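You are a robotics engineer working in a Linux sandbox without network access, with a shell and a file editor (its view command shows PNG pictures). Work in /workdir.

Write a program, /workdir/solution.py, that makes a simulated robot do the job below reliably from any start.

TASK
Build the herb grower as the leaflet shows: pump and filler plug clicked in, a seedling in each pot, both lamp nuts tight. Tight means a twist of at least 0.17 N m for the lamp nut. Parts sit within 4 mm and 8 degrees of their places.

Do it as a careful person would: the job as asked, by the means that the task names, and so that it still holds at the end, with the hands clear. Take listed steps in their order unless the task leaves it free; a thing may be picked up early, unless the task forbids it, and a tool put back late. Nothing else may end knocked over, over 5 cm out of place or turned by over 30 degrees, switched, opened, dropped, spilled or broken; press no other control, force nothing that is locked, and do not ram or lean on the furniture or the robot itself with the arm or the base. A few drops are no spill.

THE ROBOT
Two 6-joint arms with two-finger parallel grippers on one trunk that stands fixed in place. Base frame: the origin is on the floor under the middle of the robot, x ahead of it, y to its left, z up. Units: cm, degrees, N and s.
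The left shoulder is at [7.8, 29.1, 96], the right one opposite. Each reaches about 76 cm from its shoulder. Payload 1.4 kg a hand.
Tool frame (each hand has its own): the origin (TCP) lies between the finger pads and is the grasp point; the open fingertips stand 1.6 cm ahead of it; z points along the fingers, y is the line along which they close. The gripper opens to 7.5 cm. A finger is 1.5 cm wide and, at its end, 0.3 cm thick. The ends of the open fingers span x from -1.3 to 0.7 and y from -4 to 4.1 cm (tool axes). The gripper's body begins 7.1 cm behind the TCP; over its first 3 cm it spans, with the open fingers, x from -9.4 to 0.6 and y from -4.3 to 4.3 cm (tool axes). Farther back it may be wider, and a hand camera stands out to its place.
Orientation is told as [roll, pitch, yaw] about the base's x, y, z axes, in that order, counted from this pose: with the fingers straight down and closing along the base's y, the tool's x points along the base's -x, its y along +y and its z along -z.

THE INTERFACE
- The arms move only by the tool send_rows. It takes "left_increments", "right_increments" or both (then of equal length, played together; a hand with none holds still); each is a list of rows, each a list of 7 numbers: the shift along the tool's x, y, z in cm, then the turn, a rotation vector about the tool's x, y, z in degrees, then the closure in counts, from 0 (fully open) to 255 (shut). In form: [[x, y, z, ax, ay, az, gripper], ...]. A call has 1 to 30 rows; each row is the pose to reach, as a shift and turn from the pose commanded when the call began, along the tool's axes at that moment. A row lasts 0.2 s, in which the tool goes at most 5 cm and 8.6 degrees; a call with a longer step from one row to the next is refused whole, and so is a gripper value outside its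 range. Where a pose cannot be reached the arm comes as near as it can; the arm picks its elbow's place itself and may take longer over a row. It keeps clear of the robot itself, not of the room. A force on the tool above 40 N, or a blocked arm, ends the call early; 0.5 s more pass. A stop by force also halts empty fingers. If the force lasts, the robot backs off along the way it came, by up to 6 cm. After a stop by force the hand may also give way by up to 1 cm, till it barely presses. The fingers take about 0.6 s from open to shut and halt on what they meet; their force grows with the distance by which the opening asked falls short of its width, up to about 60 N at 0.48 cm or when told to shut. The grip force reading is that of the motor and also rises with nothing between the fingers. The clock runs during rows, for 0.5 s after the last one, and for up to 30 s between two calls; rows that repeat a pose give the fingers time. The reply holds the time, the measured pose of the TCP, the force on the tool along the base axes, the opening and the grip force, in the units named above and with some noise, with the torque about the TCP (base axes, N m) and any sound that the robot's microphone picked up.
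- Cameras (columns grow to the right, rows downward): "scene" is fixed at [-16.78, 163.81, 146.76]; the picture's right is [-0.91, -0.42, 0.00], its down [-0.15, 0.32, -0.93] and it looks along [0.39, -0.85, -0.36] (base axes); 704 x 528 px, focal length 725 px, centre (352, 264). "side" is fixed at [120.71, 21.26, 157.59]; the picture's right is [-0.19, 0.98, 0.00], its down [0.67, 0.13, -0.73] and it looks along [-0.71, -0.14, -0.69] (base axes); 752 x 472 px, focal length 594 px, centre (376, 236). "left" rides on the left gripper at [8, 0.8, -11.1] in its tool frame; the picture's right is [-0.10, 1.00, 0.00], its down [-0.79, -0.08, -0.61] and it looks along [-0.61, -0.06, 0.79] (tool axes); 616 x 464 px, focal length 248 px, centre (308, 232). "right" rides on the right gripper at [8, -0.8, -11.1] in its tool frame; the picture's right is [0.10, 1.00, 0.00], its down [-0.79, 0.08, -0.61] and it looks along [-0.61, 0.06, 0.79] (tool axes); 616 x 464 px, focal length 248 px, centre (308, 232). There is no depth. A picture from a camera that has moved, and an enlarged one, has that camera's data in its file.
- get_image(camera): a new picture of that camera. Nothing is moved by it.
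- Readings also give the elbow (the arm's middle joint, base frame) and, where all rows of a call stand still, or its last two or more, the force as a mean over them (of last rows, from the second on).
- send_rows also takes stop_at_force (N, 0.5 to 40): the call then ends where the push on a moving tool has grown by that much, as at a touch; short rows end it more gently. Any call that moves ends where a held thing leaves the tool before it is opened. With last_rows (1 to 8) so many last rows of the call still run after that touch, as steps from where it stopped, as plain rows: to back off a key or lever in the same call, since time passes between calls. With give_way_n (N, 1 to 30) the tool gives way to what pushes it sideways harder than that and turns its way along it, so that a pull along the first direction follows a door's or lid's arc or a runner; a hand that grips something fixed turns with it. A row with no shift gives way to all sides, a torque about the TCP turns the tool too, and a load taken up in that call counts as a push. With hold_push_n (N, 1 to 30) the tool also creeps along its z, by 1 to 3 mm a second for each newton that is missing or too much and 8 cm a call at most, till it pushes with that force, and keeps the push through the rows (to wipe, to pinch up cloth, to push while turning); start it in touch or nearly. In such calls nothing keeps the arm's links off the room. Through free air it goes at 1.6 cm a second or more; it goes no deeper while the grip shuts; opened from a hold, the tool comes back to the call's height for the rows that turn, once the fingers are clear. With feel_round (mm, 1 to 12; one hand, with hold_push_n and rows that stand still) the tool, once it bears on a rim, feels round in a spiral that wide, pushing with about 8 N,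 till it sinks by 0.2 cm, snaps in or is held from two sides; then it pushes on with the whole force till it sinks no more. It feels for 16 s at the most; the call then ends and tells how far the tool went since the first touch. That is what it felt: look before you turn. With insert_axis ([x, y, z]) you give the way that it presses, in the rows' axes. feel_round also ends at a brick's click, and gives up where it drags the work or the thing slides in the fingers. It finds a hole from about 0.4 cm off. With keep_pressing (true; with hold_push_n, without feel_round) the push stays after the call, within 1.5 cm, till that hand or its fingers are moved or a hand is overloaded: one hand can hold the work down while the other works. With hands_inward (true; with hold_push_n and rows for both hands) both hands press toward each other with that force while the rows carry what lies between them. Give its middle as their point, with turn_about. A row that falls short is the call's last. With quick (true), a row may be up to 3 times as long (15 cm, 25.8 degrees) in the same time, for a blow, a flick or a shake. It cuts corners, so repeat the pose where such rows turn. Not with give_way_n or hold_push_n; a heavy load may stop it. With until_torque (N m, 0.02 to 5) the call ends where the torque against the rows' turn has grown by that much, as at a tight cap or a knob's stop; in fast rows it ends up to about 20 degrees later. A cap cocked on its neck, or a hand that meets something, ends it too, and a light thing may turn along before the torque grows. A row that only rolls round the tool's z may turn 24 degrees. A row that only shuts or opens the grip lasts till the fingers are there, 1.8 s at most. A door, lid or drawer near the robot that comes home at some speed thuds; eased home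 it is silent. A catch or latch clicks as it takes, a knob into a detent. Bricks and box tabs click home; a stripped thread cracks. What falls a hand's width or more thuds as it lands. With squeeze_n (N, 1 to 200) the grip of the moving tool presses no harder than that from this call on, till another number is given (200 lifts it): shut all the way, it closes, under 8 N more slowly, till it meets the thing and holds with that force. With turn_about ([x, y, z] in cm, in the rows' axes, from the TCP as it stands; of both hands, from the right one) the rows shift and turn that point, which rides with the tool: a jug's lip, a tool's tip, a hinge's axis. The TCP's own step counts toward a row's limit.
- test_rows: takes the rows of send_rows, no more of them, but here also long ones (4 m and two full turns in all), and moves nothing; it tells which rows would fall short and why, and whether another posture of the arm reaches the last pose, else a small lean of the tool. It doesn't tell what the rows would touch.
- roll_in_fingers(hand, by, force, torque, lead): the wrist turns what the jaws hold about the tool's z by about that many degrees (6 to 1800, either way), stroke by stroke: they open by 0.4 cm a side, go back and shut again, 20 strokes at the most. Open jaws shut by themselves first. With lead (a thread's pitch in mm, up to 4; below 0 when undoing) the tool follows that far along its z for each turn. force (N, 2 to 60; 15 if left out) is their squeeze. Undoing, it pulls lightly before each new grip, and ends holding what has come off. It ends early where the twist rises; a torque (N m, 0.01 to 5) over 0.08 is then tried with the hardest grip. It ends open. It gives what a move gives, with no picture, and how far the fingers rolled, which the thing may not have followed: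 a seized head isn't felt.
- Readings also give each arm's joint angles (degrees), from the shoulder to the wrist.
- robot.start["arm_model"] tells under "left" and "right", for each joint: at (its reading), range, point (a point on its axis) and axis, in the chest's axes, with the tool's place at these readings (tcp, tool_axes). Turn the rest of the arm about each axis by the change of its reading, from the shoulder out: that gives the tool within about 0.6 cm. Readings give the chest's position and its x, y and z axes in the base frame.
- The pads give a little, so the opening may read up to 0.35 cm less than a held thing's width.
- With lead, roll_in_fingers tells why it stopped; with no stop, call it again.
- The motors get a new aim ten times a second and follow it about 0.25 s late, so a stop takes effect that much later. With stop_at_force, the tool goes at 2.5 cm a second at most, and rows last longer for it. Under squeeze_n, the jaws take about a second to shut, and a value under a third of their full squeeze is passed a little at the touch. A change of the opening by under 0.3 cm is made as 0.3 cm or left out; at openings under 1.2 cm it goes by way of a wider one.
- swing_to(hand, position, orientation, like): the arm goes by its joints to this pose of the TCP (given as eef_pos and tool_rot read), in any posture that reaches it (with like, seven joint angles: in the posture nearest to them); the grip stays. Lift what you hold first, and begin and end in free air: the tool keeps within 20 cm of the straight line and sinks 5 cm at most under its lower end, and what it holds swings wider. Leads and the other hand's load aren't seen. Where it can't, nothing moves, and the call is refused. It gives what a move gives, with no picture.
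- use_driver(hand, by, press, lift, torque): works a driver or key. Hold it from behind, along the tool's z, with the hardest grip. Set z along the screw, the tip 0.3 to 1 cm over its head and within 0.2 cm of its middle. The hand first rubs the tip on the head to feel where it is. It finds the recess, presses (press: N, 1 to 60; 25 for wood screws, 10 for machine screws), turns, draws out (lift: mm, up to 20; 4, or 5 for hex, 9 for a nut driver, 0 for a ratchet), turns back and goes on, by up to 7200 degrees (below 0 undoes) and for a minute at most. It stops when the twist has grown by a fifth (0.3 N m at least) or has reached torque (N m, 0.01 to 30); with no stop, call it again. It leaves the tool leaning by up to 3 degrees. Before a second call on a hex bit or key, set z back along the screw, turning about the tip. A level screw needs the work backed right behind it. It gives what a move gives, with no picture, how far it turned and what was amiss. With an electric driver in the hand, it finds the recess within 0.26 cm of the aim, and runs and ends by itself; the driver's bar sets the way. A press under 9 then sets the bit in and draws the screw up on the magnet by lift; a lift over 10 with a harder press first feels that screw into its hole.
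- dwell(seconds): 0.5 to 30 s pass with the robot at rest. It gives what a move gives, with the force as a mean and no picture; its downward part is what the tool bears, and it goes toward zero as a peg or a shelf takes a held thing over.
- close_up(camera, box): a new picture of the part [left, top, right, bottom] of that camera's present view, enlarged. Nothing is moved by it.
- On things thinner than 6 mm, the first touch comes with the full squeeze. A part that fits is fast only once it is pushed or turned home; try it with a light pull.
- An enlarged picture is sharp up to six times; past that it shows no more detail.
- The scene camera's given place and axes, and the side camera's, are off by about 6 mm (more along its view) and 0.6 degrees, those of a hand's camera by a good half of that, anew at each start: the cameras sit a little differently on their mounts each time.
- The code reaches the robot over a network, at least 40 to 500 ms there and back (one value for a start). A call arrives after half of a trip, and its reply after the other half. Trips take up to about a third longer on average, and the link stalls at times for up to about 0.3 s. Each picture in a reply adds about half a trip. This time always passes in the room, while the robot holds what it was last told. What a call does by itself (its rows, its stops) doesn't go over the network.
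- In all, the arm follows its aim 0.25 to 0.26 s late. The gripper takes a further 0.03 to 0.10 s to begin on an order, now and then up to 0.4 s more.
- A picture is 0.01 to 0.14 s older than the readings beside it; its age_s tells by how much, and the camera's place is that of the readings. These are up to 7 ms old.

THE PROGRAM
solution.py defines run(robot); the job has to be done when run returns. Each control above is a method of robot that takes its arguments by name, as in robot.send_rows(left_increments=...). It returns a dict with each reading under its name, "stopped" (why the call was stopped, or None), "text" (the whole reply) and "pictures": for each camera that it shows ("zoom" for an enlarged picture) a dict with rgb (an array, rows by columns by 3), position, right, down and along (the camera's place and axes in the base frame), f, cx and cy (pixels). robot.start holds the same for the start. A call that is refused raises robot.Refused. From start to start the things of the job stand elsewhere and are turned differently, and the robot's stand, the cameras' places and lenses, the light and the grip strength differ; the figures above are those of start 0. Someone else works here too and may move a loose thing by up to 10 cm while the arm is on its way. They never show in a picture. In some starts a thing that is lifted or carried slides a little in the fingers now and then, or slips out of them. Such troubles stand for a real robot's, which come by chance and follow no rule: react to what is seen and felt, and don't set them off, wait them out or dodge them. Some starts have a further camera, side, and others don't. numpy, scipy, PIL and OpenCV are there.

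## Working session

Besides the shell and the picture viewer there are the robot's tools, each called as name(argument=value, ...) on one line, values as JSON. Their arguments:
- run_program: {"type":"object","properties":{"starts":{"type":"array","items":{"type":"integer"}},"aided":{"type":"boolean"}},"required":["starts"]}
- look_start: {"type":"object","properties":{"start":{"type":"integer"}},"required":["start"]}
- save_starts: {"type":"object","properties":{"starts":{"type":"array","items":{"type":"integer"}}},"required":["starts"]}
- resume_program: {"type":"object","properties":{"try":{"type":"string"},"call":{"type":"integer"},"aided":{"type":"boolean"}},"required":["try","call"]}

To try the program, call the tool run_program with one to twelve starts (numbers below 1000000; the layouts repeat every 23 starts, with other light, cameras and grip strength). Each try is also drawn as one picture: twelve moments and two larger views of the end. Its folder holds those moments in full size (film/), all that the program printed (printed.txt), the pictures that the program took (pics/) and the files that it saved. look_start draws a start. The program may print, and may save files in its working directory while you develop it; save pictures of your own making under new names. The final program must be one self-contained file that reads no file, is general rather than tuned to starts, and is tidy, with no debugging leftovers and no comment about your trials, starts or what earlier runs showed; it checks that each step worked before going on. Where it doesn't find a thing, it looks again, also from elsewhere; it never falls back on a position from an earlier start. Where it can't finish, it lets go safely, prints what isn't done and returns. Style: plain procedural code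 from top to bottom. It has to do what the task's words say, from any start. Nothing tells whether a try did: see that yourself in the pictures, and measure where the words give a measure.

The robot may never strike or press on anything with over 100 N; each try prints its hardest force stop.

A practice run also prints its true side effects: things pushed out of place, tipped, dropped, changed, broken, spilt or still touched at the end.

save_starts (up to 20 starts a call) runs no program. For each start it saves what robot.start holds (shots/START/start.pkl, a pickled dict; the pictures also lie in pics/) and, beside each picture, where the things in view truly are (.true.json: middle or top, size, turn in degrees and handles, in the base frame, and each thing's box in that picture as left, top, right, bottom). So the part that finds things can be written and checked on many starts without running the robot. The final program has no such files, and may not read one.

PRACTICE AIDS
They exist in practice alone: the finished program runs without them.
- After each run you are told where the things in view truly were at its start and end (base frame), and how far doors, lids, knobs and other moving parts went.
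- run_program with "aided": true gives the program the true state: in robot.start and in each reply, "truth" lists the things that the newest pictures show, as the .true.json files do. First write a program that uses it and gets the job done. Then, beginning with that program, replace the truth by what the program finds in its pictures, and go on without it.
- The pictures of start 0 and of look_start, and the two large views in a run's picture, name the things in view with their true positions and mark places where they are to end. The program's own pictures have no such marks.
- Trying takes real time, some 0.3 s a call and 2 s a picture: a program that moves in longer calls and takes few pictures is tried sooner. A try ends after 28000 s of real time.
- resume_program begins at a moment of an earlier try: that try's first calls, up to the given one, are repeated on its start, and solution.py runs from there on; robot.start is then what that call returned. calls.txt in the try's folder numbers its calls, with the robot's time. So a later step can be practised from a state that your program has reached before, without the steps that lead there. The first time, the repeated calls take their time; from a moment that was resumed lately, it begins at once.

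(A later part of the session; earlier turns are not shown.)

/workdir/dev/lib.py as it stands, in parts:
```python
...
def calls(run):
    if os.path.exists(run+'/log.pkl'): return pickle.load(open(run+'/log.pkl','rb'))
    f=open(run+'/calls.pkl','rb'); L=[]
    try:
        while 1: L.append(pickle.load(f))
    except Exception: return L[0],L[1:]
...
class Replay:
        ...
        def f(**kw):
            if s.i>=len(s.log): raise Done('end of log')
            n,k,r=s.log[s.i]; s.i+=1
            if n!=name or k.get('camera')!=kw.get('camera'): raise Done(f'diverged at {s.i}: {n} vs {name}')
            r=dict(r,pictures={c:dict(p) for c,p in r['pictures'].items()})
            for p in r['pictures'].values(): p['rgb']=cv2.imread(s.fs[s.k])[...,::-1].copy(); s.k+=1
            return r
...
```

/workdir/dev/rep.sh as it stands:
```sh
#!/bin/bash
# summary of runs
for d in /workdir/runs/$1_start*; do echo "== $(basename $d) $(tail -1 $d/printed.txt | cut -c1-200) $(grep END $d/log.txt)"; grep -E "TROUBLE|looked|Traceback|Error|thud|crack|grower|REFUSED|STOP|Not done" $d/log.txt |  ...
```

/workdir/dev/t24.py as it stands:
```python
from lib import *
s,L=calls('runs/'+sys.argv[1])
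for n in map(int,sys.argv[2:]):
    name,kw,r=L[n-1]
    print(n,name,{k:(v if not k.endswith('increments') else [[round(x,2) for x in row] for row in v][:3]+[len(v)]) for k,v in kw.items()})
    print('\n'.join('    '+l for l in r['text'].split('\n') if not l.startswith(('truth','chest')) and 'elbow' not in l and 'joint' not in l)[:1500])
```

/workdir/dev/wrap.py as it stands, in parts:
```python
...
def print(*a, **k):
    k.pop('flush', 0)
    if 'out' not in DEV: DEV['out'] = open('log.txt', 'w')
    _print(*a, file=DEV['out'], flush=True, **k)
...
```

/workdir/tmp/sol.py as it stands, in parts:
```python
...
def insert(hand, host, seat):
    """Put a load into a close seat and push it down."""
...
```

run_program(starts=[3,6,1,13,14,15,16,17,18,19,20,21], aided=true)

```text
start 3: the program ran to its end; ended at 1023 s after 620 calls; force stops 0; side effects: hg plug1 broken; picture: runs/048_start3/film.png
truly, at the start (base frame, cm): grower tank middle [57.0, 2.5, 77.9], turned -90.0 degrees; pot deck middle [69.5, 29.5, 76.4], turned -90.0 degrees; grow pot middle [49.2, 43.7, 77.0], turned -73.0 degrees; seedling plug middle [55.8, -41.2, 77.3], turned 77.0 degrees; grow pot middle [54.2, 33.5, 77.0], turned 63.0 degrees; seedling plug middle [42.4, -20.9, 77.3], turned 88.0 degrees; grow pot middle [46.9, 13.7, 77.0], turned -118.0 degrees; seedling plug middle [45.4, -37.4, 78.2], turned -164.0 degrees; grow pot middle [47.5, -2.0, 77.0], turned -55.0 degrees; seedling plug middle [53.2, -47.7, 77.3], turned 45.0 degrees; lamp post middle [65.6, -27.5, 76.4], turned -90.0 degrees; lamp post middle [65.6, -34.0, 76.4], turned -90.0 degrees; lamp bar middle [71.8, -5.0, 75.7], turned -90.0 degrees; water pump middle [51.8, 50.5, 75.3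], turned -66.0 degrees; filler plug middle [42.9, 39.5, 75.0], turned -6.0 degrees; lamp nut middle [43.2, -28.5, 75.1], turned 55.0 degrees
truly, at the end (base frame, cm): grower tank middle [56.9, 2.5, 77.9], turned -90.0 degrees; pot deck middle [56.8, 2.5, 81.7], turned -90.0 degrees; grow pot middle [56.7, 7.6, 80.2], turned -170.0 degrees; seedling plug middle [56.9, -8.0, 81.8], turned 156.0 degrees; grow pot middle [56.8, 13.0, 80.2], turned 56.0 degrees; seedling plug middle [56.8, 13.0, 81.8], turned 82.0 degrees; grow pot middle [56.8, -2.6, 80.2], turned 130.0 degrees; seedling plug middle [56.8, 7.7, 81.8], turned -60.0 degrees; grow pot middle [56.9, -8.1, 80.2], turned 10.0 degrees; seedling plug middle [56.9, -2.6, 81.8], turned 109.0 degrees; lamp post middle [56.9, 17.7, 85.9], turned -90.0 degrees; lamp post middle [57.2, -12.4, 85.9], turned -90.0 degrees; lamp bar middle [60.9, 2.3, 89.2], turned -104.0 degrees; water pump middle [56.9, 2.5, 77.9], turned 63.0 degrees; filler plug middle [56.8, 2.5, 83.6], turned -27.0 degrees; lamp nut middle [43.2, -28.5, 75.1], turned 55.0 degrees
real 1905 s, cpu 262 s, 329 MB

start 6: the program ran to its end; ended at 1097 s after 644 calls; force stops 0; side effects: none; picture: runs/048_start6/film.png
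truly, at the start (base frame, cm): grower tank middle [51.9, 2.3, 77.9], turned -89.0 degrees; pot deck middle [64.5, 34.5, 76.4], turned -90.0 degrees; grow pot middle [40.3, 43.4, 77.0], turned -166.0 degrees; seedling plug middle [37.2, -24.5, 77.3], turned -128.0 degrees; grow pot middle [52.5, 36.2, 77.0], turned -166.0 degrees; seedling plug middle [36.5, -18.4, 77.3], turned 75.0 degrees; grow pot middle [39.3, 13.8, 77.0], turned -116.0 degrees; seedling plug middle [41.3, -41.3, 77.3], turned -69.0 degrees; grow pot middle [37.1, 22.1, 76.1], turned 105.0 degrees; seedling plug middle [37.2, -35.5, 77.3], turned -168.0 degrees; lamp post middle [60.6, -22.5, 76.4], turned -90.0 degrees; lamp post middle [60.6, -29.0, 76.4], turned -90.0 degrees; lamp bar middle [66.8, 0.0, 75.7], turned -90.0 degrees; water pump middle [51.6, 55.4, 75.3], turned 9.0 degrees; filler plug middle [44.3, 36.3, 75.8], turned -113.0 degrees; lamp nut middle [48.9, -43.3, 74.6], turned 21.0 degrees
truly, at the end (base frame, cm): grower tank middle [51.9, 2.3, 77.9], turned -89.0 degrees; pot deck middle [51.9, 2.4, 81.7], turned -89.0 degrees; grow pot middle [51.7, 7.6, 80.2], turned 76.0 degrees; seedling plug middle [52.0, -2.8, 81.8], turned -57.0 degrees; grow pot middle [51.6, 13.0, 80.2], turned 106.0 degrees; seedling plug middle [51.6, 13.1, 81.8], turned 90.0 degrees; grow pot middle [52.1, -8.2, 80.2], turned -115.0 degrees; seedling plug middle [52.1, -8.1, 81.8], turned 97.0 degrees; grow pot middle [52.0, -2.8, 80.2], turned 11.0 degrees; seedling plug middle [51.7, 7.6, 81.8], turned 151.0 degrees; lamp post middle [51.5, 17.6, 85.9], turned 1.0 degrees; lamp post middle [52.2, -12.8, 85.9], turned -179.0 degrees; lamp bar middle [52.0, 2.2, 93.1], turned -89.0 degrees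; water pump middle [51.9, 2.3, 77.9], turned -24.0 degrees; filler plug middle [51.9, 2.4, 83.6], turned 177.0 degrees; lamp nut middle [48.9, -43.3, 74.6], turned 21.0 degrees
real 1932 s, cpu 249 s, 338 MB

start 1: the program ran to its end; ended at 1582 s after 993 calls; force stops 0; side effects: none; picture: runs/048_start1/film.png
truly, at the start (base frame, cm): grower tank middle [52.0, 7.5, 77.9], turned -90.0 degrees; pot deck middle [64.5, 34.5, 76.4], turned -90.0 degrees; grow pot middle [40.5, 56.1, 76.1], turned 127.0 degrees; seedling plug middle [60.1, -34.4, 78.2], turned 38.0 degrees; grow pot middle [35.4, 42.0, 75.8], turned -111.0 degrees; seedling plug middle [41.7, -43.4, 77.3], turned -145.0 degrees; grow pot middle [35.0, 19.2, 75.8], turned -141.0 degrees; seedling plug middle [37.9, -19.4, 77.3], turned 71.0 degrees; grow pot middle [39.2, 30.0, 77.0], turned -12.0 degrees; seedling plug middle [40.5, -33.5, 78.2], turned 25.0 degrees; lamp post middle [60.6, -22.5, 76.4], turned -90.0 degrees; lamp post middle [60.6, -29.0, 76.4], turned -90.0 degrees; lamp bar middle [66.8, 0.0, 75.7], turned -90.0 degrees; water pump middle [59.4, 57.7, 75.3], turned 11.0 degrees; filler plug middle [50.2, 42.5, 75.8], turned 123.0 degrees; lamp nut middle [55.7, -17.3, 75.5], turned -85.0 degrees
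truly, at the end (base frame, cm): grower tank middle [51.9, 7.5, 77.9], turned -90.0 degrees; pot deck middle [51.9, 7.5, 81.7], turned -91.0 degrees; grow pot middle [51.8, -3.1, 80.2], turned 31.0 degrees; seedling plug middle [51.7, -3.2, 81.8], turned 105.0 degrees; grow pot middle [52.1, 18.0, 80.2], turned -21.0 degrees; seedling plug middle [51.9, 2.2, 81.8], turned -39.0 degrees; grow pot middle [52.0, 12.7, 80.2], turned -73.0 degrees; seedling plug middle [52.0, 17.9, 81.8], turned 86.0 degrees; grow pot middle [51.8, 2.3, 80.2], turned -3.0 degrees; seedling plug middle [52.1, 12.6, 81.8], turned 110.0 degrees; lamp post middle [51.8, -7.7, 85.9], turned -95.0 degrees; lamp post middle [52.0, 22.7, 85.9], turned -95.0 degrees; lamp bar middle [51.8, 7.6, 93.1], turned -90.0 degrees; water pump middle [51.9, 7.5, 77.9], turned 168.0 degrees; filler plug middle [51.9, 7.5, 83.6], turned -64.0 degrees; lamp nut middle [51.8, -7.7, 94.2], turned -83.0 degrees
real 2893 s, cpu 248 s, 331 MB

start 13: the program ran to its end; ended at 1252 s after 783 calls; force stops 0; side effects: hg plug0 broken; picture: runs/048_start13/film.png
truly, at the start (base frame, cm): grower tank middle [52.0, 12.5, 77.9], turned -90.0 degrees; pot deck middle [64.5, 39.5, 76.4], turned -90.0 degrees; grow pot middle [51.7, 53.8, 77.0], turned 113.0 degrees; seedling plug middle [39.2, -19.2, 78.2], turned -7.0 degrees; grow pot middle [54.1, 40.2, 77.0], turned -60.0 degrees; seedling plug middle [52.7, -37.3, 77.3], turned -141.0 degrees; grow pot middle [36.9, 23.3, 76.1], turned 99.0 degrees; seedling plug middle [66.1, -31.0, 77.3], turned -164.0 degrees; grow pot middle [37.0, 34.7, 76.1], turned -74.0 degrees; seedling plug middle [39.2, -26.2, 78.2], turned -109.0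 degrees; lamp post middle [60.6, -17.5, 76.4], turned -90.0 degrees; lamp post middle [60.6, -24.0, 76.4], turned -90.0 degrees; lamp bar middle [66.8, 5.0, 75.7], turned -90.0 degrees; water pump middle [40.9, 56.7, 75.6], turned 112.0 degrees; filler plug middle [38.1, 47.4, 75.3], turned -59.0 degrees; lamp nut middle [39.7, -11.2, 75.5], turned 141.0 degrees
truly, at the end (base frame, cm): grower tank middle [52.0, 12.5, 77.9], turned -90.0 degrees; pot deck middle [51.9, 12.4, 81.7], turned -90.0 degrees; grow pot middle [51.8, 23.1, 80.2], turned 27.0 degrees; seedling plug middle [51.8, 23.2, 81.8], turned 9.0 degrees; grow pot middle [51.9, 17.6, 80.2], turned -75.0 degrees; seedling plug middle [52.1, 7.1, 81.8], turned -108.0 degrees; grow pot middle [52.0, 7.2, 80.2], turned 128.0 degrees; seedling plug middle [52.1, 1.8, 81.8], turned -117.0 degrees; grow pot middle [52.0, 1.9, 80.2], turned -60.0 degrees; seedling plug middle [51.9, 17.6, 81.8], turned -83.0 degrees; lamp post middle [52.0, -2.7, 85.9], turned -95.0 degrees; lamp post middle [52.0, 27.7, 85.9], turned -95.0 degrees; lamp bar middle [52.0, 12.6, 93.1], turned -91.0 degrees; water pump middle [52.0, 12.5, 77.9], turned 24.0 degrees; filler plug middle [51.9, 12.4, 83.6], turned -177.0 degrees; lamp nut middle [52.0, 27.7, 94.2], turned -168.0 degrees
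real 2474 s, cpu 235 s, 329 MB

start 14: the program ran to its end; ended at 1476 s after 746 calls; force stops 0; side effects: none; picture: runs/048_start14/film.png
truly, at the start (base frame, cm): grower tank middle [52.0, 7.5, 77.9], turned -90.0 degrees; pot deck middle [64.5, 34.5, 76.4], turned -90.0 degrees; grow pot middle [45.5, 54.4, 76.1], turned 81.0 degrees; seedling plug middle [56.3, -40.7, 77.3], turned 6.0 degrees; grow pot middle [54.0, 38.0, 77.0], turned -90.0 degrees; seedling plug middle [63.7, -33.0, 78.2], turned 0.0 degrees; grow pot middle [36.2, 24.0, 76.1], turned -12.0 degrees; seedling plug middle [55.1, -32.7, 78.2], turned 180.0 degrees; grow pot middle [36.8, 33.4, 76.1], turned -173.0 degrees; seedling plug middle [37.8, -36.1, 77.3], turned 101.0 degrees; lamp post middle [60.6, -22.5, 76.4], turned -90.0 degrees; lamp post middle [60.6, -29.0, 76.4], turned -90.0 degrees; lamp bar middle [66.8, 0.0, 75.7], turned -90.0 degrees; water pump middle [42.1, 46.0, 76.2], turned 148.0 degrees; filler plug middle [46.6, 39.2, 75.8], turned -176.0 degrees; lamp nut middle [41.2, -18.0, 75.5], turned -68.0 degrees
truly, at the end (base frame, cm): grower tank middle [52.0, 7.5, 77.9], turned -90.0 degrees; pot deck middle [52.0, 7.6, 81.7], turned -90.0 degrees; grow pot middle [51.9, 12.8, 80.2], turned 99.0 degrees; seedling plug middle [52.0, 2.5, 81.8], turned 101.0 degrees; grow pot middle [52.0, 18.2, 80.2], turned -103.0 degrees; seedling plug middle [52.2, -2.9, 81.8], turned 48.0 degrees; grow pot middle [52.1, -3.0, 80.2], turned -100.0 degrees; seedling plug middle [52.0, 12.7, 81.8], turned -173.0 degrees; grow pot middle [52.0, 2.4, 80.2], turned -158.0 degrees; seedling plug middle [51.9, 18.3, 81.8], turned -157.0 degrees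; lamp post middle [52.0, 22.7, 85.9], turned -94.0 degrees; lamp post middle [52.0, -7.7, 85.9], turned -95.0 degrees; lamp bar middle [52.1, 7.4, 93.1], turned -90.0 degrees; water pump middle [52.0, 7.5, 77.9], turned -3.0 degrees; filler plug middle [52.0, 7.6, 83.6], turned 135.0 degrees; lamp nut middle [52.0, 22.7, 94.2], turned -33.0 degrees
real 2606 s, cpu 204 s, 322 MB

start 15: the program ran to its end; ended at 1849 s after 1003 calls; force stops 0; side effects: none; picture: runs/048_start15/film.png
truly, at the start (base frame, cm): grower tank middle [52.0, 7.5, 77.9], turned -90.0 degrees; pot deck middle [64.5, 34.5, 76.4], turned -90.0 degrees; grow pot middle [39.8, 43.1, 77.0], turned -147.0 degrees; seedling plug middle [50.1, -18.7, 78.2], turned 10.0 degrees; grow pot middle [52.1, 35.6, 77.0], turned 82.0 degrees; seedling plug middle [63.7, -38.2, 77.3], turned 18.0 degrees; grow pot middle [36.3, 22.7, 76.1], turned 169.0 degrees; seedling plug middle [41.2, -26.8, 78.2], turned -150.0 degrees; grow pot middle [55.2, 27.5, 77.0], turned 90.0 degrees; seedling plug middle [50.5, -42.3, 77.3], turned -144.0 degrees; lamp post middle [60.6, -22.5, 76.4], turned -90.0 degrees; lamp post middle [60.6, -29.0, 76.4], turned -90.0 degrees; lamp bar middle [66.8, 0.0, 75.7], turned -90.0 degrees; water pump middle [45.5, 51.9, 75.3], turned 69.0 degrees; filler plug middle [40.0, 34.8, 75.8], turned 33.0 degrees; lamp nut middle [57.2, -37.8, 74.6], turned 57.0 degrees
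truly, at the end (base frame, cm): grower tank middle [52.0, 7.5, 77.9], turned -90.0 degrees; pot deck middle [52.1, 7.5, 81.7], turned -90.0 degrees; grow pot middle [52.1, -3.1, 80.2], turned -147.0 degrees; seedling plug middle [52.1, 18.0, 81.8], turned 10.0 degrees; grow pot middle [52.1, 18.1, 80.2], turned 73.0 degrees; seedling plug middle [52.2, -3.1, 81.8], turned 76.0 degrees; grow pot middle [52.1, 2.4, 80.2], turned -178.0 degrees; seedling plug middle [52.1, 12.5, 81.8], turned -153.0 degrees; grow pot middle [52.1, 12.6, 80.2], turned 62.0 degrees; seedling plug middle [52.0, 2.5, 81.8], turned -75.0 degrees; lamp post middle [52.0, 22.6, 85.9], turned -94.0 degrees; lamp post middle [52.0, -7.7, 85.9], turned -5.0 degrees; lamp bar middle [51.9, 7.5, 93.1], turned -90.0 degrees; water pump middle [52.0, 7.5, 77.9], turned 75.0 degrees; filler plug middle [52.0, 7.5, 83.7], turned -88.0 degrees; lamp nut middle [52.0, -7.7, 94.2], turned 61.0 degrees
real 3232 s, cpu 363 s, 406 MB

start 16: the program ran to its end; ended at 1475 s after 839 calls; force stops 0; side effects: none; picture: runs/048_start16/film.png
truly, at the start (base frame, cm): grower tank middle [52.0, 17.5, 77.9], turned -90.0 degrees; pot deck middle [64.5, 44.5, 76.4], turned -90.0 degrees; grow pot middle [44.0, 63.6, 75.8], turned -33.0 degrees; seedling plug middle [54.8, -33.8, 77.3], turned -48.0 degrees; grow pot middle [34.3, 48.0, 75.8], turned -99.0 degrees; seedling plug middle [36.6, -20.8, 77.3], turned -38.0 degrees; grow pot middle [42.6, 33.8, 77.0], turned 52.0 degrees; seedling plug middle [60.4, -3.4, 78.2], turned -30.0 degrees; grow pot middle [34.6, 25.9, 75.8], turned -54.0 degrees; seedling plug middle [45.3, -30.1, 77.3], turned -153.0 degrees; lamp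 post middle [60.6, -12.5, 76.4], turned -90.0 degrees; lamp post middle [60.6, -19.0, 76.4], turned -90.0 degrees; lamp bar middle [66.8, 10.0, 75.7], turned -90.0 degrees; water pump middle [50.8, 59.0, 76.2], turned 28.0 degrees; filler plug middle [49.4, 47.9, 75.8], turned 133.0 degrees; lamp nut middle [42.0, -15.6, 75.5], turned -95.0 degrees
truly, at the end (base frame, cm): grower tank middle [52.0, 17.5, 77.9], turned -90.0 degrees; pot deck middle [51.9, 17.5, 81.7], turned -90.0 degrees; grow pot middle [51.8, 22.7, 80.2], turned -134.0 degrees; seedling plug middle [51.8, 6.8, 81.8], turned 30.0 degrees; grow pot middle [51.8, 12.3, 80.2], turned 135.0 degrees; seedling plug middle [51.8, 28.2, 81.8], turned -1.0 degrees; grow pot middle [51.8, 6.8, 80.2], turned 164.0 degrees; seedling plug middle [51.8, 22.7, 81.8], turned -62.0 degrees; grow pot middle [51.8, 28.1, 80.2], turned 88.0 degrees; seedling plug middle [51.8, 12.4, 81.8], turned -73.0 degrees; lamp post middle [52.3, 2.6, 85.9], turned -90.0 degrees; lamp post middle [52.0, 32.7, 85.9], turned -90.0 degrees; lamp bar middle [62.8, 13.2, 88.6], turned -134.0 degrees; water pump middle [52.0, 17.5, 77.9], turned 169.0 degrees; filler plug middle [51.9, 17.5, 83.6], turned 63.0 degrees; lamp nut middle [42.0, -15.6, 75.5], turned -95.0 degrees
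real 2362 s, cpu 383 s, 349 MB

start 17: the program ran to its end; ended at 856 s after 553 calls; force stops 0; side effects: none; picture: runs/048_start17/film.png
truly, at the start (base frame, cm): grower tank middle [52.0, 7.5, 77.9], turned -90.0 degrees; pot deck middle [64.5, 34.5, 76.4], turned -90.0 degrees; grow pot middle [47.8, 56.4, 76.1], turned -29.0 degrees; seedling plug middle [64.3, -34.2, 78.2], turned -150.0 degrees; grow pot middle [52.1, 41.4, 77.0], turned -86.0 degrees; seedling plug middle [40.0, -24.6, 78.2], turned 41.0 degrees; grow pot middle [41.5, 21.8, 77.0], turned -49.0 degrees; seedling plug middle [57.3, -12.7, 78.2], turned -17.0 degrees; grow pot middle [54.5, 30.5, 77.0], turned 54.0 degrees; seedling plug middle [42.6, -42.8, 77.3], turned -17.0 degrees; lamp post middle [60.6, -22.5, 76.4], turned -90.0 degrees; lamp post middle [60.6, -29.0, 76.4], turned -90.0 degrees; lamp bar middle [66.8, 0.0, 75.7], turned -90.0 degrees; water pump middle [44.0, 44.3, 76.2], turned -107.0 degrees; filler plug middle [38.1, 42.1, 75.3], turned 100.0 degrees; lamp nut middle [51.5, -35.2, 75.2], turned -116.0 degrees
truly, at the end (base frame, cm): grower tank middle [52.0, 7.5, 77.9], turned -90.0 degrees; pot deck middle [51.9, 7.4, 81.7], turned -90.0 degrees; grow pot middle [52.0, 18.0, 80.2], turned -23.0 degrees; seedling plug middle [51.8, -3.0, 81.8], turned -114.0 degrees; grow pot middle [52.1, 2.1, 80.2], turned -163.0 degrees; seedling plug middle [51.9, 17.9, 81.8], turned 40.0 degrees; grow pot middle [51.8, -3.0, 80.2], turned -142.0 degrees; seedling plug middle [52.1, 2.1, 81.8], turned -1.0 degrees; grow pot middle [52.0, 12.6, 80.2], turned 23.0 degrees; seedling plug middle [52.0, 12.7, 81.8], turned -5.0 degrees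; lamp post middle [49.8, -40.8, 74.7], turned -95.0 degrees; lamp post middle [60.6, -29.0, 76.4], turned -90.0 degrees; lamp bar middle [66.8, 0.0, 75.7], turned -90.0 degrees; water pump middle [52.0, 7.5, 77.9], turned 116.0 degrees; filler plug middle [51.9, 7.4, 83.6], turned -36.0 degrees; lamp nut middle [51.5, -35.3, 75.1], turned -115.0 degrees
real 1629 s, cpu 213 s, 301 MB

start 18: the program ran to its end; ended at 1326 s after 790 calls; force stops 0; side effects: hg plug3 broken; picture: runs/048_start18/film.png
truly, at the start (base frame, cm): grower tank middle [52.0, 12.5, 77.9], turned -90.0 degrees; pot deck middle [64.5, 39.5, 76.4], turned -90.0 degrees; grow pot middle [43.6, 60.9, 76.1], turned 38.0 degrees; seedling plug middle [49.7, -29.3, 78.2], turned 156.0 degrees; grow pot middle [54.0, 43.0, 77.0], turned -90.0 degrees; seedling plug middle [42.9, -21.4, 78.2], turned 84.0 degrees; grow pot middle [54.0, 35.0, 77.0], turned -90.0 degrees; seedling plug middle [54.0, -39.2, 77.3], turned 57.0 degrees; grow pot middle [41.0, 23.7, 77.0], turned 45.0 degrees; seedling plug middle [66.5, -31.4, 77.3], turned -50.0 degrees; lamp post middle [60.6, -17.5, 76.4], turned -90.0 degrees; lamp post middle [60.6, -24.0, 76.4], turned -90.0 degrees; lamp bar middle [66.8, 5.0, 75.7], turned -90.0 degrees; water pump middle [52.2, 59.8, 75.3], turned 161.0 degrees; filler plug middle [37.9, 44.1, 75.0], turned 53.0 degrees; lamp nut middle [37.1, -20.1, 74.6], turned -26.0 degrees
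truly, at the end (base frame, cm): grower tank middle [52.0, 12.5, 77.9], turned -90.0 degrees; pot deck middle [51.9, 12.5, 81.7], turned -90.0 degrees; grow pot middle [51.9, 17.6, 80.2], turned 44.0 degrees; seedling plug middle [51.9, 17.5, 81.8], turned -106.0 degrees; grow pot middle [51.9, 23.1, 80.2], turned -135.0 degrees; seedling plug middle [52.0, 23.2, 81.8], turned 135.0 degrees; grow pot middle [52.0, 7.3, 80.2], turned 180.0 degrees; seedling plug middle [51.9, 7.3, 81.8], turned 153.0 degrees; grow pot middle [51.8, 2.0, 80.2], turned -56.0 degrees; seedling plug middle [51.9, 1.8, 81.8], turned -37.0 degrees; lamp post middle [52.0, 27.7, 85.9], turned -95.0 degrees; lamp post middle [51.9, -2.7, 85.9], turned -90.0 degrees; lamp bar middle [52.0, 12.5, 93.1], turned -91.0 degrees; water pump middle [52.0, 12.5, 77.9], turned -136.0 degrees; filler plug middle [51.9, 12.5, 83.6], turned -71.0 degrees; lamp nut middle [52.0, 27.7, 94.2], turned -52.0 degrees
real 2327 s, cpu 256 s, 292 MB

start 19: the program ran to its end; ended at 1387 s after 806 calls; force stops 0; side effects: none; picture: runs/048_start19/film.png
truly, at the start (base frame, cm): grower tank middle [52.0, 7.5, 77.9], turned -90.0 degrees; pot deck middle [64.5, 34.5, 76.4], turned -90.0 degrees; grow pot middle [43.3, 54.6, 76.1], turned 88.0 degrees; seedling plug middle [41.8, -43.3, 77.3], turned 122.0 degrees; grow pot middle [54.6, 35.8, 77.0], turned 103.0 degrees; seedling plug middle [37.3, -24.2, 77.3], turned -57.0 degrees; grow pot middle [42.5, 12.5, 77.0], turned -10.0 degrees; seedling plug middle [61.6, -40.1, 75.5], turned -171.0 degrees; grow pot middle [35.0, 27.0, 75.8], turned -77.0 degrees; seedling plug middle [51.0, -12.9, 78.2], turned -64.0 degrees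; lamp post middle [60.6, -22.5, 76.4], turned -90.0 degrees; lamp post middle [60.6, -29.0, 76.4], turned -90.0 degrees; lamp bar middle [66.8, 0.0, 75.7], turned -90.0 degrees; water pump middle [53.6, 54.6, 75.3], turned -16.0 degrees; filler plug middle [37.9, 35.3, 75.0], turned 79.0 degrees; lamp nut middle [39.1, -34.0, 75.5], turned -127.0 degrees
truly, at the end (base frame, cm): grower tank middle [52.0, 7.5, 77.9], turned -90.0 degrees; pot deck middle [52.0, 7.4, 81.7], turned -90.0 degrees; grow pot middle [51.9, -3.1, 80.2], turned -87.0 degrees; seedling plug middle [51.9, 12.5, 81.8], turned 123.0 degrees; grow pot middle [51.9, 18.1, 80.2], turned 10.0 degrees; seedling plug middle [51.9, 18.1, 81.8], turned -18.0 degrees; grow pot middle [52.1, 2.2, 80.2], turned -85.0 degrees; seedling plug middle [51.9, -3.0, 81.8], turned 42.0 degrees; grow pot middle [51.9, 12.6, 80.2], turned 0.0 degrees; seedling plug middle [52.2, 2.3, 81.8], turned -44.0 degrees; lamp post middle [52.0, 22.7, 85.9], turned -95.0 degrees; lamp post middle [52.0, -7.7, 85.9], turned -95.0 degrees; lamp bar middle [52.1, 7.5, 93.1], turned -90.0 degrees; water pump middle [52.0, 7.5, 77.9], turned -65.0 degrees; filler plug middle [52.0, 7.4, 83.6], turned -55.0 degrees; lamp nut middle [52.0, 22.7, 94.2], turned -25.0 degrees
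real 2935 s, cpu 216 s, 331 MB

start 20: the program ran to its end; ended at 1342 s after 777 calls; force stops 0; side effects: none; picture: runs/048_start20/film.png
truly, at the start (base frame, cm): grower tank middle [52.0, 2.5, 77.9], turned -90.0 degrees; pot deck middle [64.5, 29.5, 76.4], turned -90.0 degrees; grow pot middle [47.1, 50.7, 76.1], turned -122.0 degrees; seedling plug middle [37.0, -36.3, 77.3], turned -39.0 degrees; grow pot middle [51.0, 36.6, 77.0], turned -116.0 degrees; seedling plug middle [52.5, -42.1, 77.3], turned -109.0 degrees; grow pot middle [47.6, 24.1, 77.0], turned 178.0 degrees; seedling plug middle [53.5, -19.5, 78.2], turned -54.0 degrees; grow pot middle [34.9, 13.4, 75.8], turned -91.0 degrees; seedling plug middle [58.6, -44.7, 77.3], turned 123.0 degrees; lamp post middle [60.6, -27.5, 76.4], turned -90.0 degrees; lamp post middle [60.6, -34.0, 76.4], turned -90.0 degrees; lamp bar middle [66.8, -5.0, 75.7], turned -90.0 degrees; water pump middle [51.3, 43.1, 76.2], turned 17.0 degrees; filler plug middle [37.9, 32.5, 75.2], turned 101.0 degrees; lamp nut middle [41.2, -27.3, 75.5], turned 163.0 degrees
truly, at the end (base frame, cm): grower tank middle [52.0, 2.5, 77.9], turned -90.0 degrees; pot deck middle [52.0, 2.4, 81.7], turned -90.0 degrees; grow pot middle [52.1, 7.7, 80.2], turned 135.0 degrees; seedling plug middle [52.0, 13.2, 81.8], turned 76.0 degrees; grow pot middle [51.8, -2.7, 80.2], turned 160.0 degrees; seedling plug middle [52.1, 7.8, 81.8], turned -17.0 degrees; grow pot middle [51.9, -8.1, 80.2], turned 76.0 degrees; seedling plug middle [52.0, -2.7, 81.8], turned -65.0 degrees; grow pot middle [52.1, 13.1, 80.2], turned -41.0 degrees; seedling plug middle [52.0, -8.1, 81.8], turned -157.0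 degrees; lamp post middle [52.0, 17.7, 85.9], turned 175.0 degrees; lamp post middle [52.0, -12.7, 85.9], turned -95.0 degrees; lamp bar middle [52.0, 2.6, 93.1], turned -90.0 degrees; water pump middle [52.0, 2.5, 77.9], turned 112.0 degrees; filler plug middle [52.0, 2.4, 83.6], turned -177.0 degrees; lamp nut middle [52.0, 17.7, 94.2], turned -108.0 degrees
real 2548 s, cpu 208 s, 315 MB

start 21: the program ran to its end; ended at 1566 s after 880 calls; force stops 0; side effects: none; picture: runs/048_start21/film.png
truly, at the start (base frame, cm): grower tank middle [47.0, 42.5, 77.9], turned -90.0 degrees; pot deck middle [59.5, 69.5, 76.4], turned -90.0 degrees; grow pot middle [41.9, 83.6, 77.0], turned 142.0 degrees; seedling plug middle [35.4, 16.6, 78.2], turned 0.0 degrees; grow pot middle [44.5, 74.6, 77.0], turned -119.0 degrees; seedling plug middle [56.6, 22.2, 78.2], turned 79.0 degrees; grow pot middle [35.6, 47.0, 77.0], turned 27.0 degrees; seedling plug middle [51.5, -4.5, 75.5], turned 173.0 degrees; grow pot middle [35.0, 55.0, 77.0], turned -79.0 degrees; seedling plug middle [59.2, 2.2, 78.2], turned -175.0 degrees; lamp post middle [55.6, 12.5, 76.4], turned -90.0 degrees; lamp post middle [55.6, 6.0, 76.4], turned -90.0 degrees; lamp bar middle [61.8, 35.0, 75.7], turned -90.0 degrees; water pump middle [35.2, 81.2, 76.2], turned 73.0 degrees; filler plug middle [32.9, 71.5, 75.0], turned 128.0 degrees; lamp nut middle [38.4, -6.2, 74.6], turned -56.0 degrees
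truly, at the end (base frame, cm): grower tank middle [47.0, 42.5, 77.9], turned -90.0 degrees; pot deck middle [47.0, 42.5, 81.7], turned -90.0 degrees; grow pot middle [47.2, 53.2, 80.2], turned 141.0 degrees; seedling plug middle [47.2, 53.2, 81.8], turned -168.0 degrees; grow pot middle [47.0, 47.7, 80.2], turned 153.0 degrees; seedling plug middle [47.1, 47.8, 81.8], turned 148.0 degrees; grow pot middle [47.1, 31.9, 80.2], turned 28.0 degrees; seedling plug middle [47.0, 31.8, 81.8], turned -58.0 degrees; grow pot middle [47.0, 37.4, 80.2], turned 113.0 degrees; seedling plug middle [46.9, 37.3, 81.8], turned 149.0 degrees; lamp post middle [47.0, 57.7, 85.9], turned -94.0 degrees; lamp post middle [47.0, 27.3, 85.9], turned -95.0 degrees; lamp bar middle [47.0, 42.4, 93.1], turned -90.0 degrees; water pump middle [47.0, 42.5, 77.9], turned -9.0 degrees; filler plug middle [47.0, 42.5, 83.6], turned 179.0 degrees; lamp nut middle [47.0, 27.3, 94.2], turned -89.0 degrees
real 3020 s, cpu 241 s, 335 MB
```

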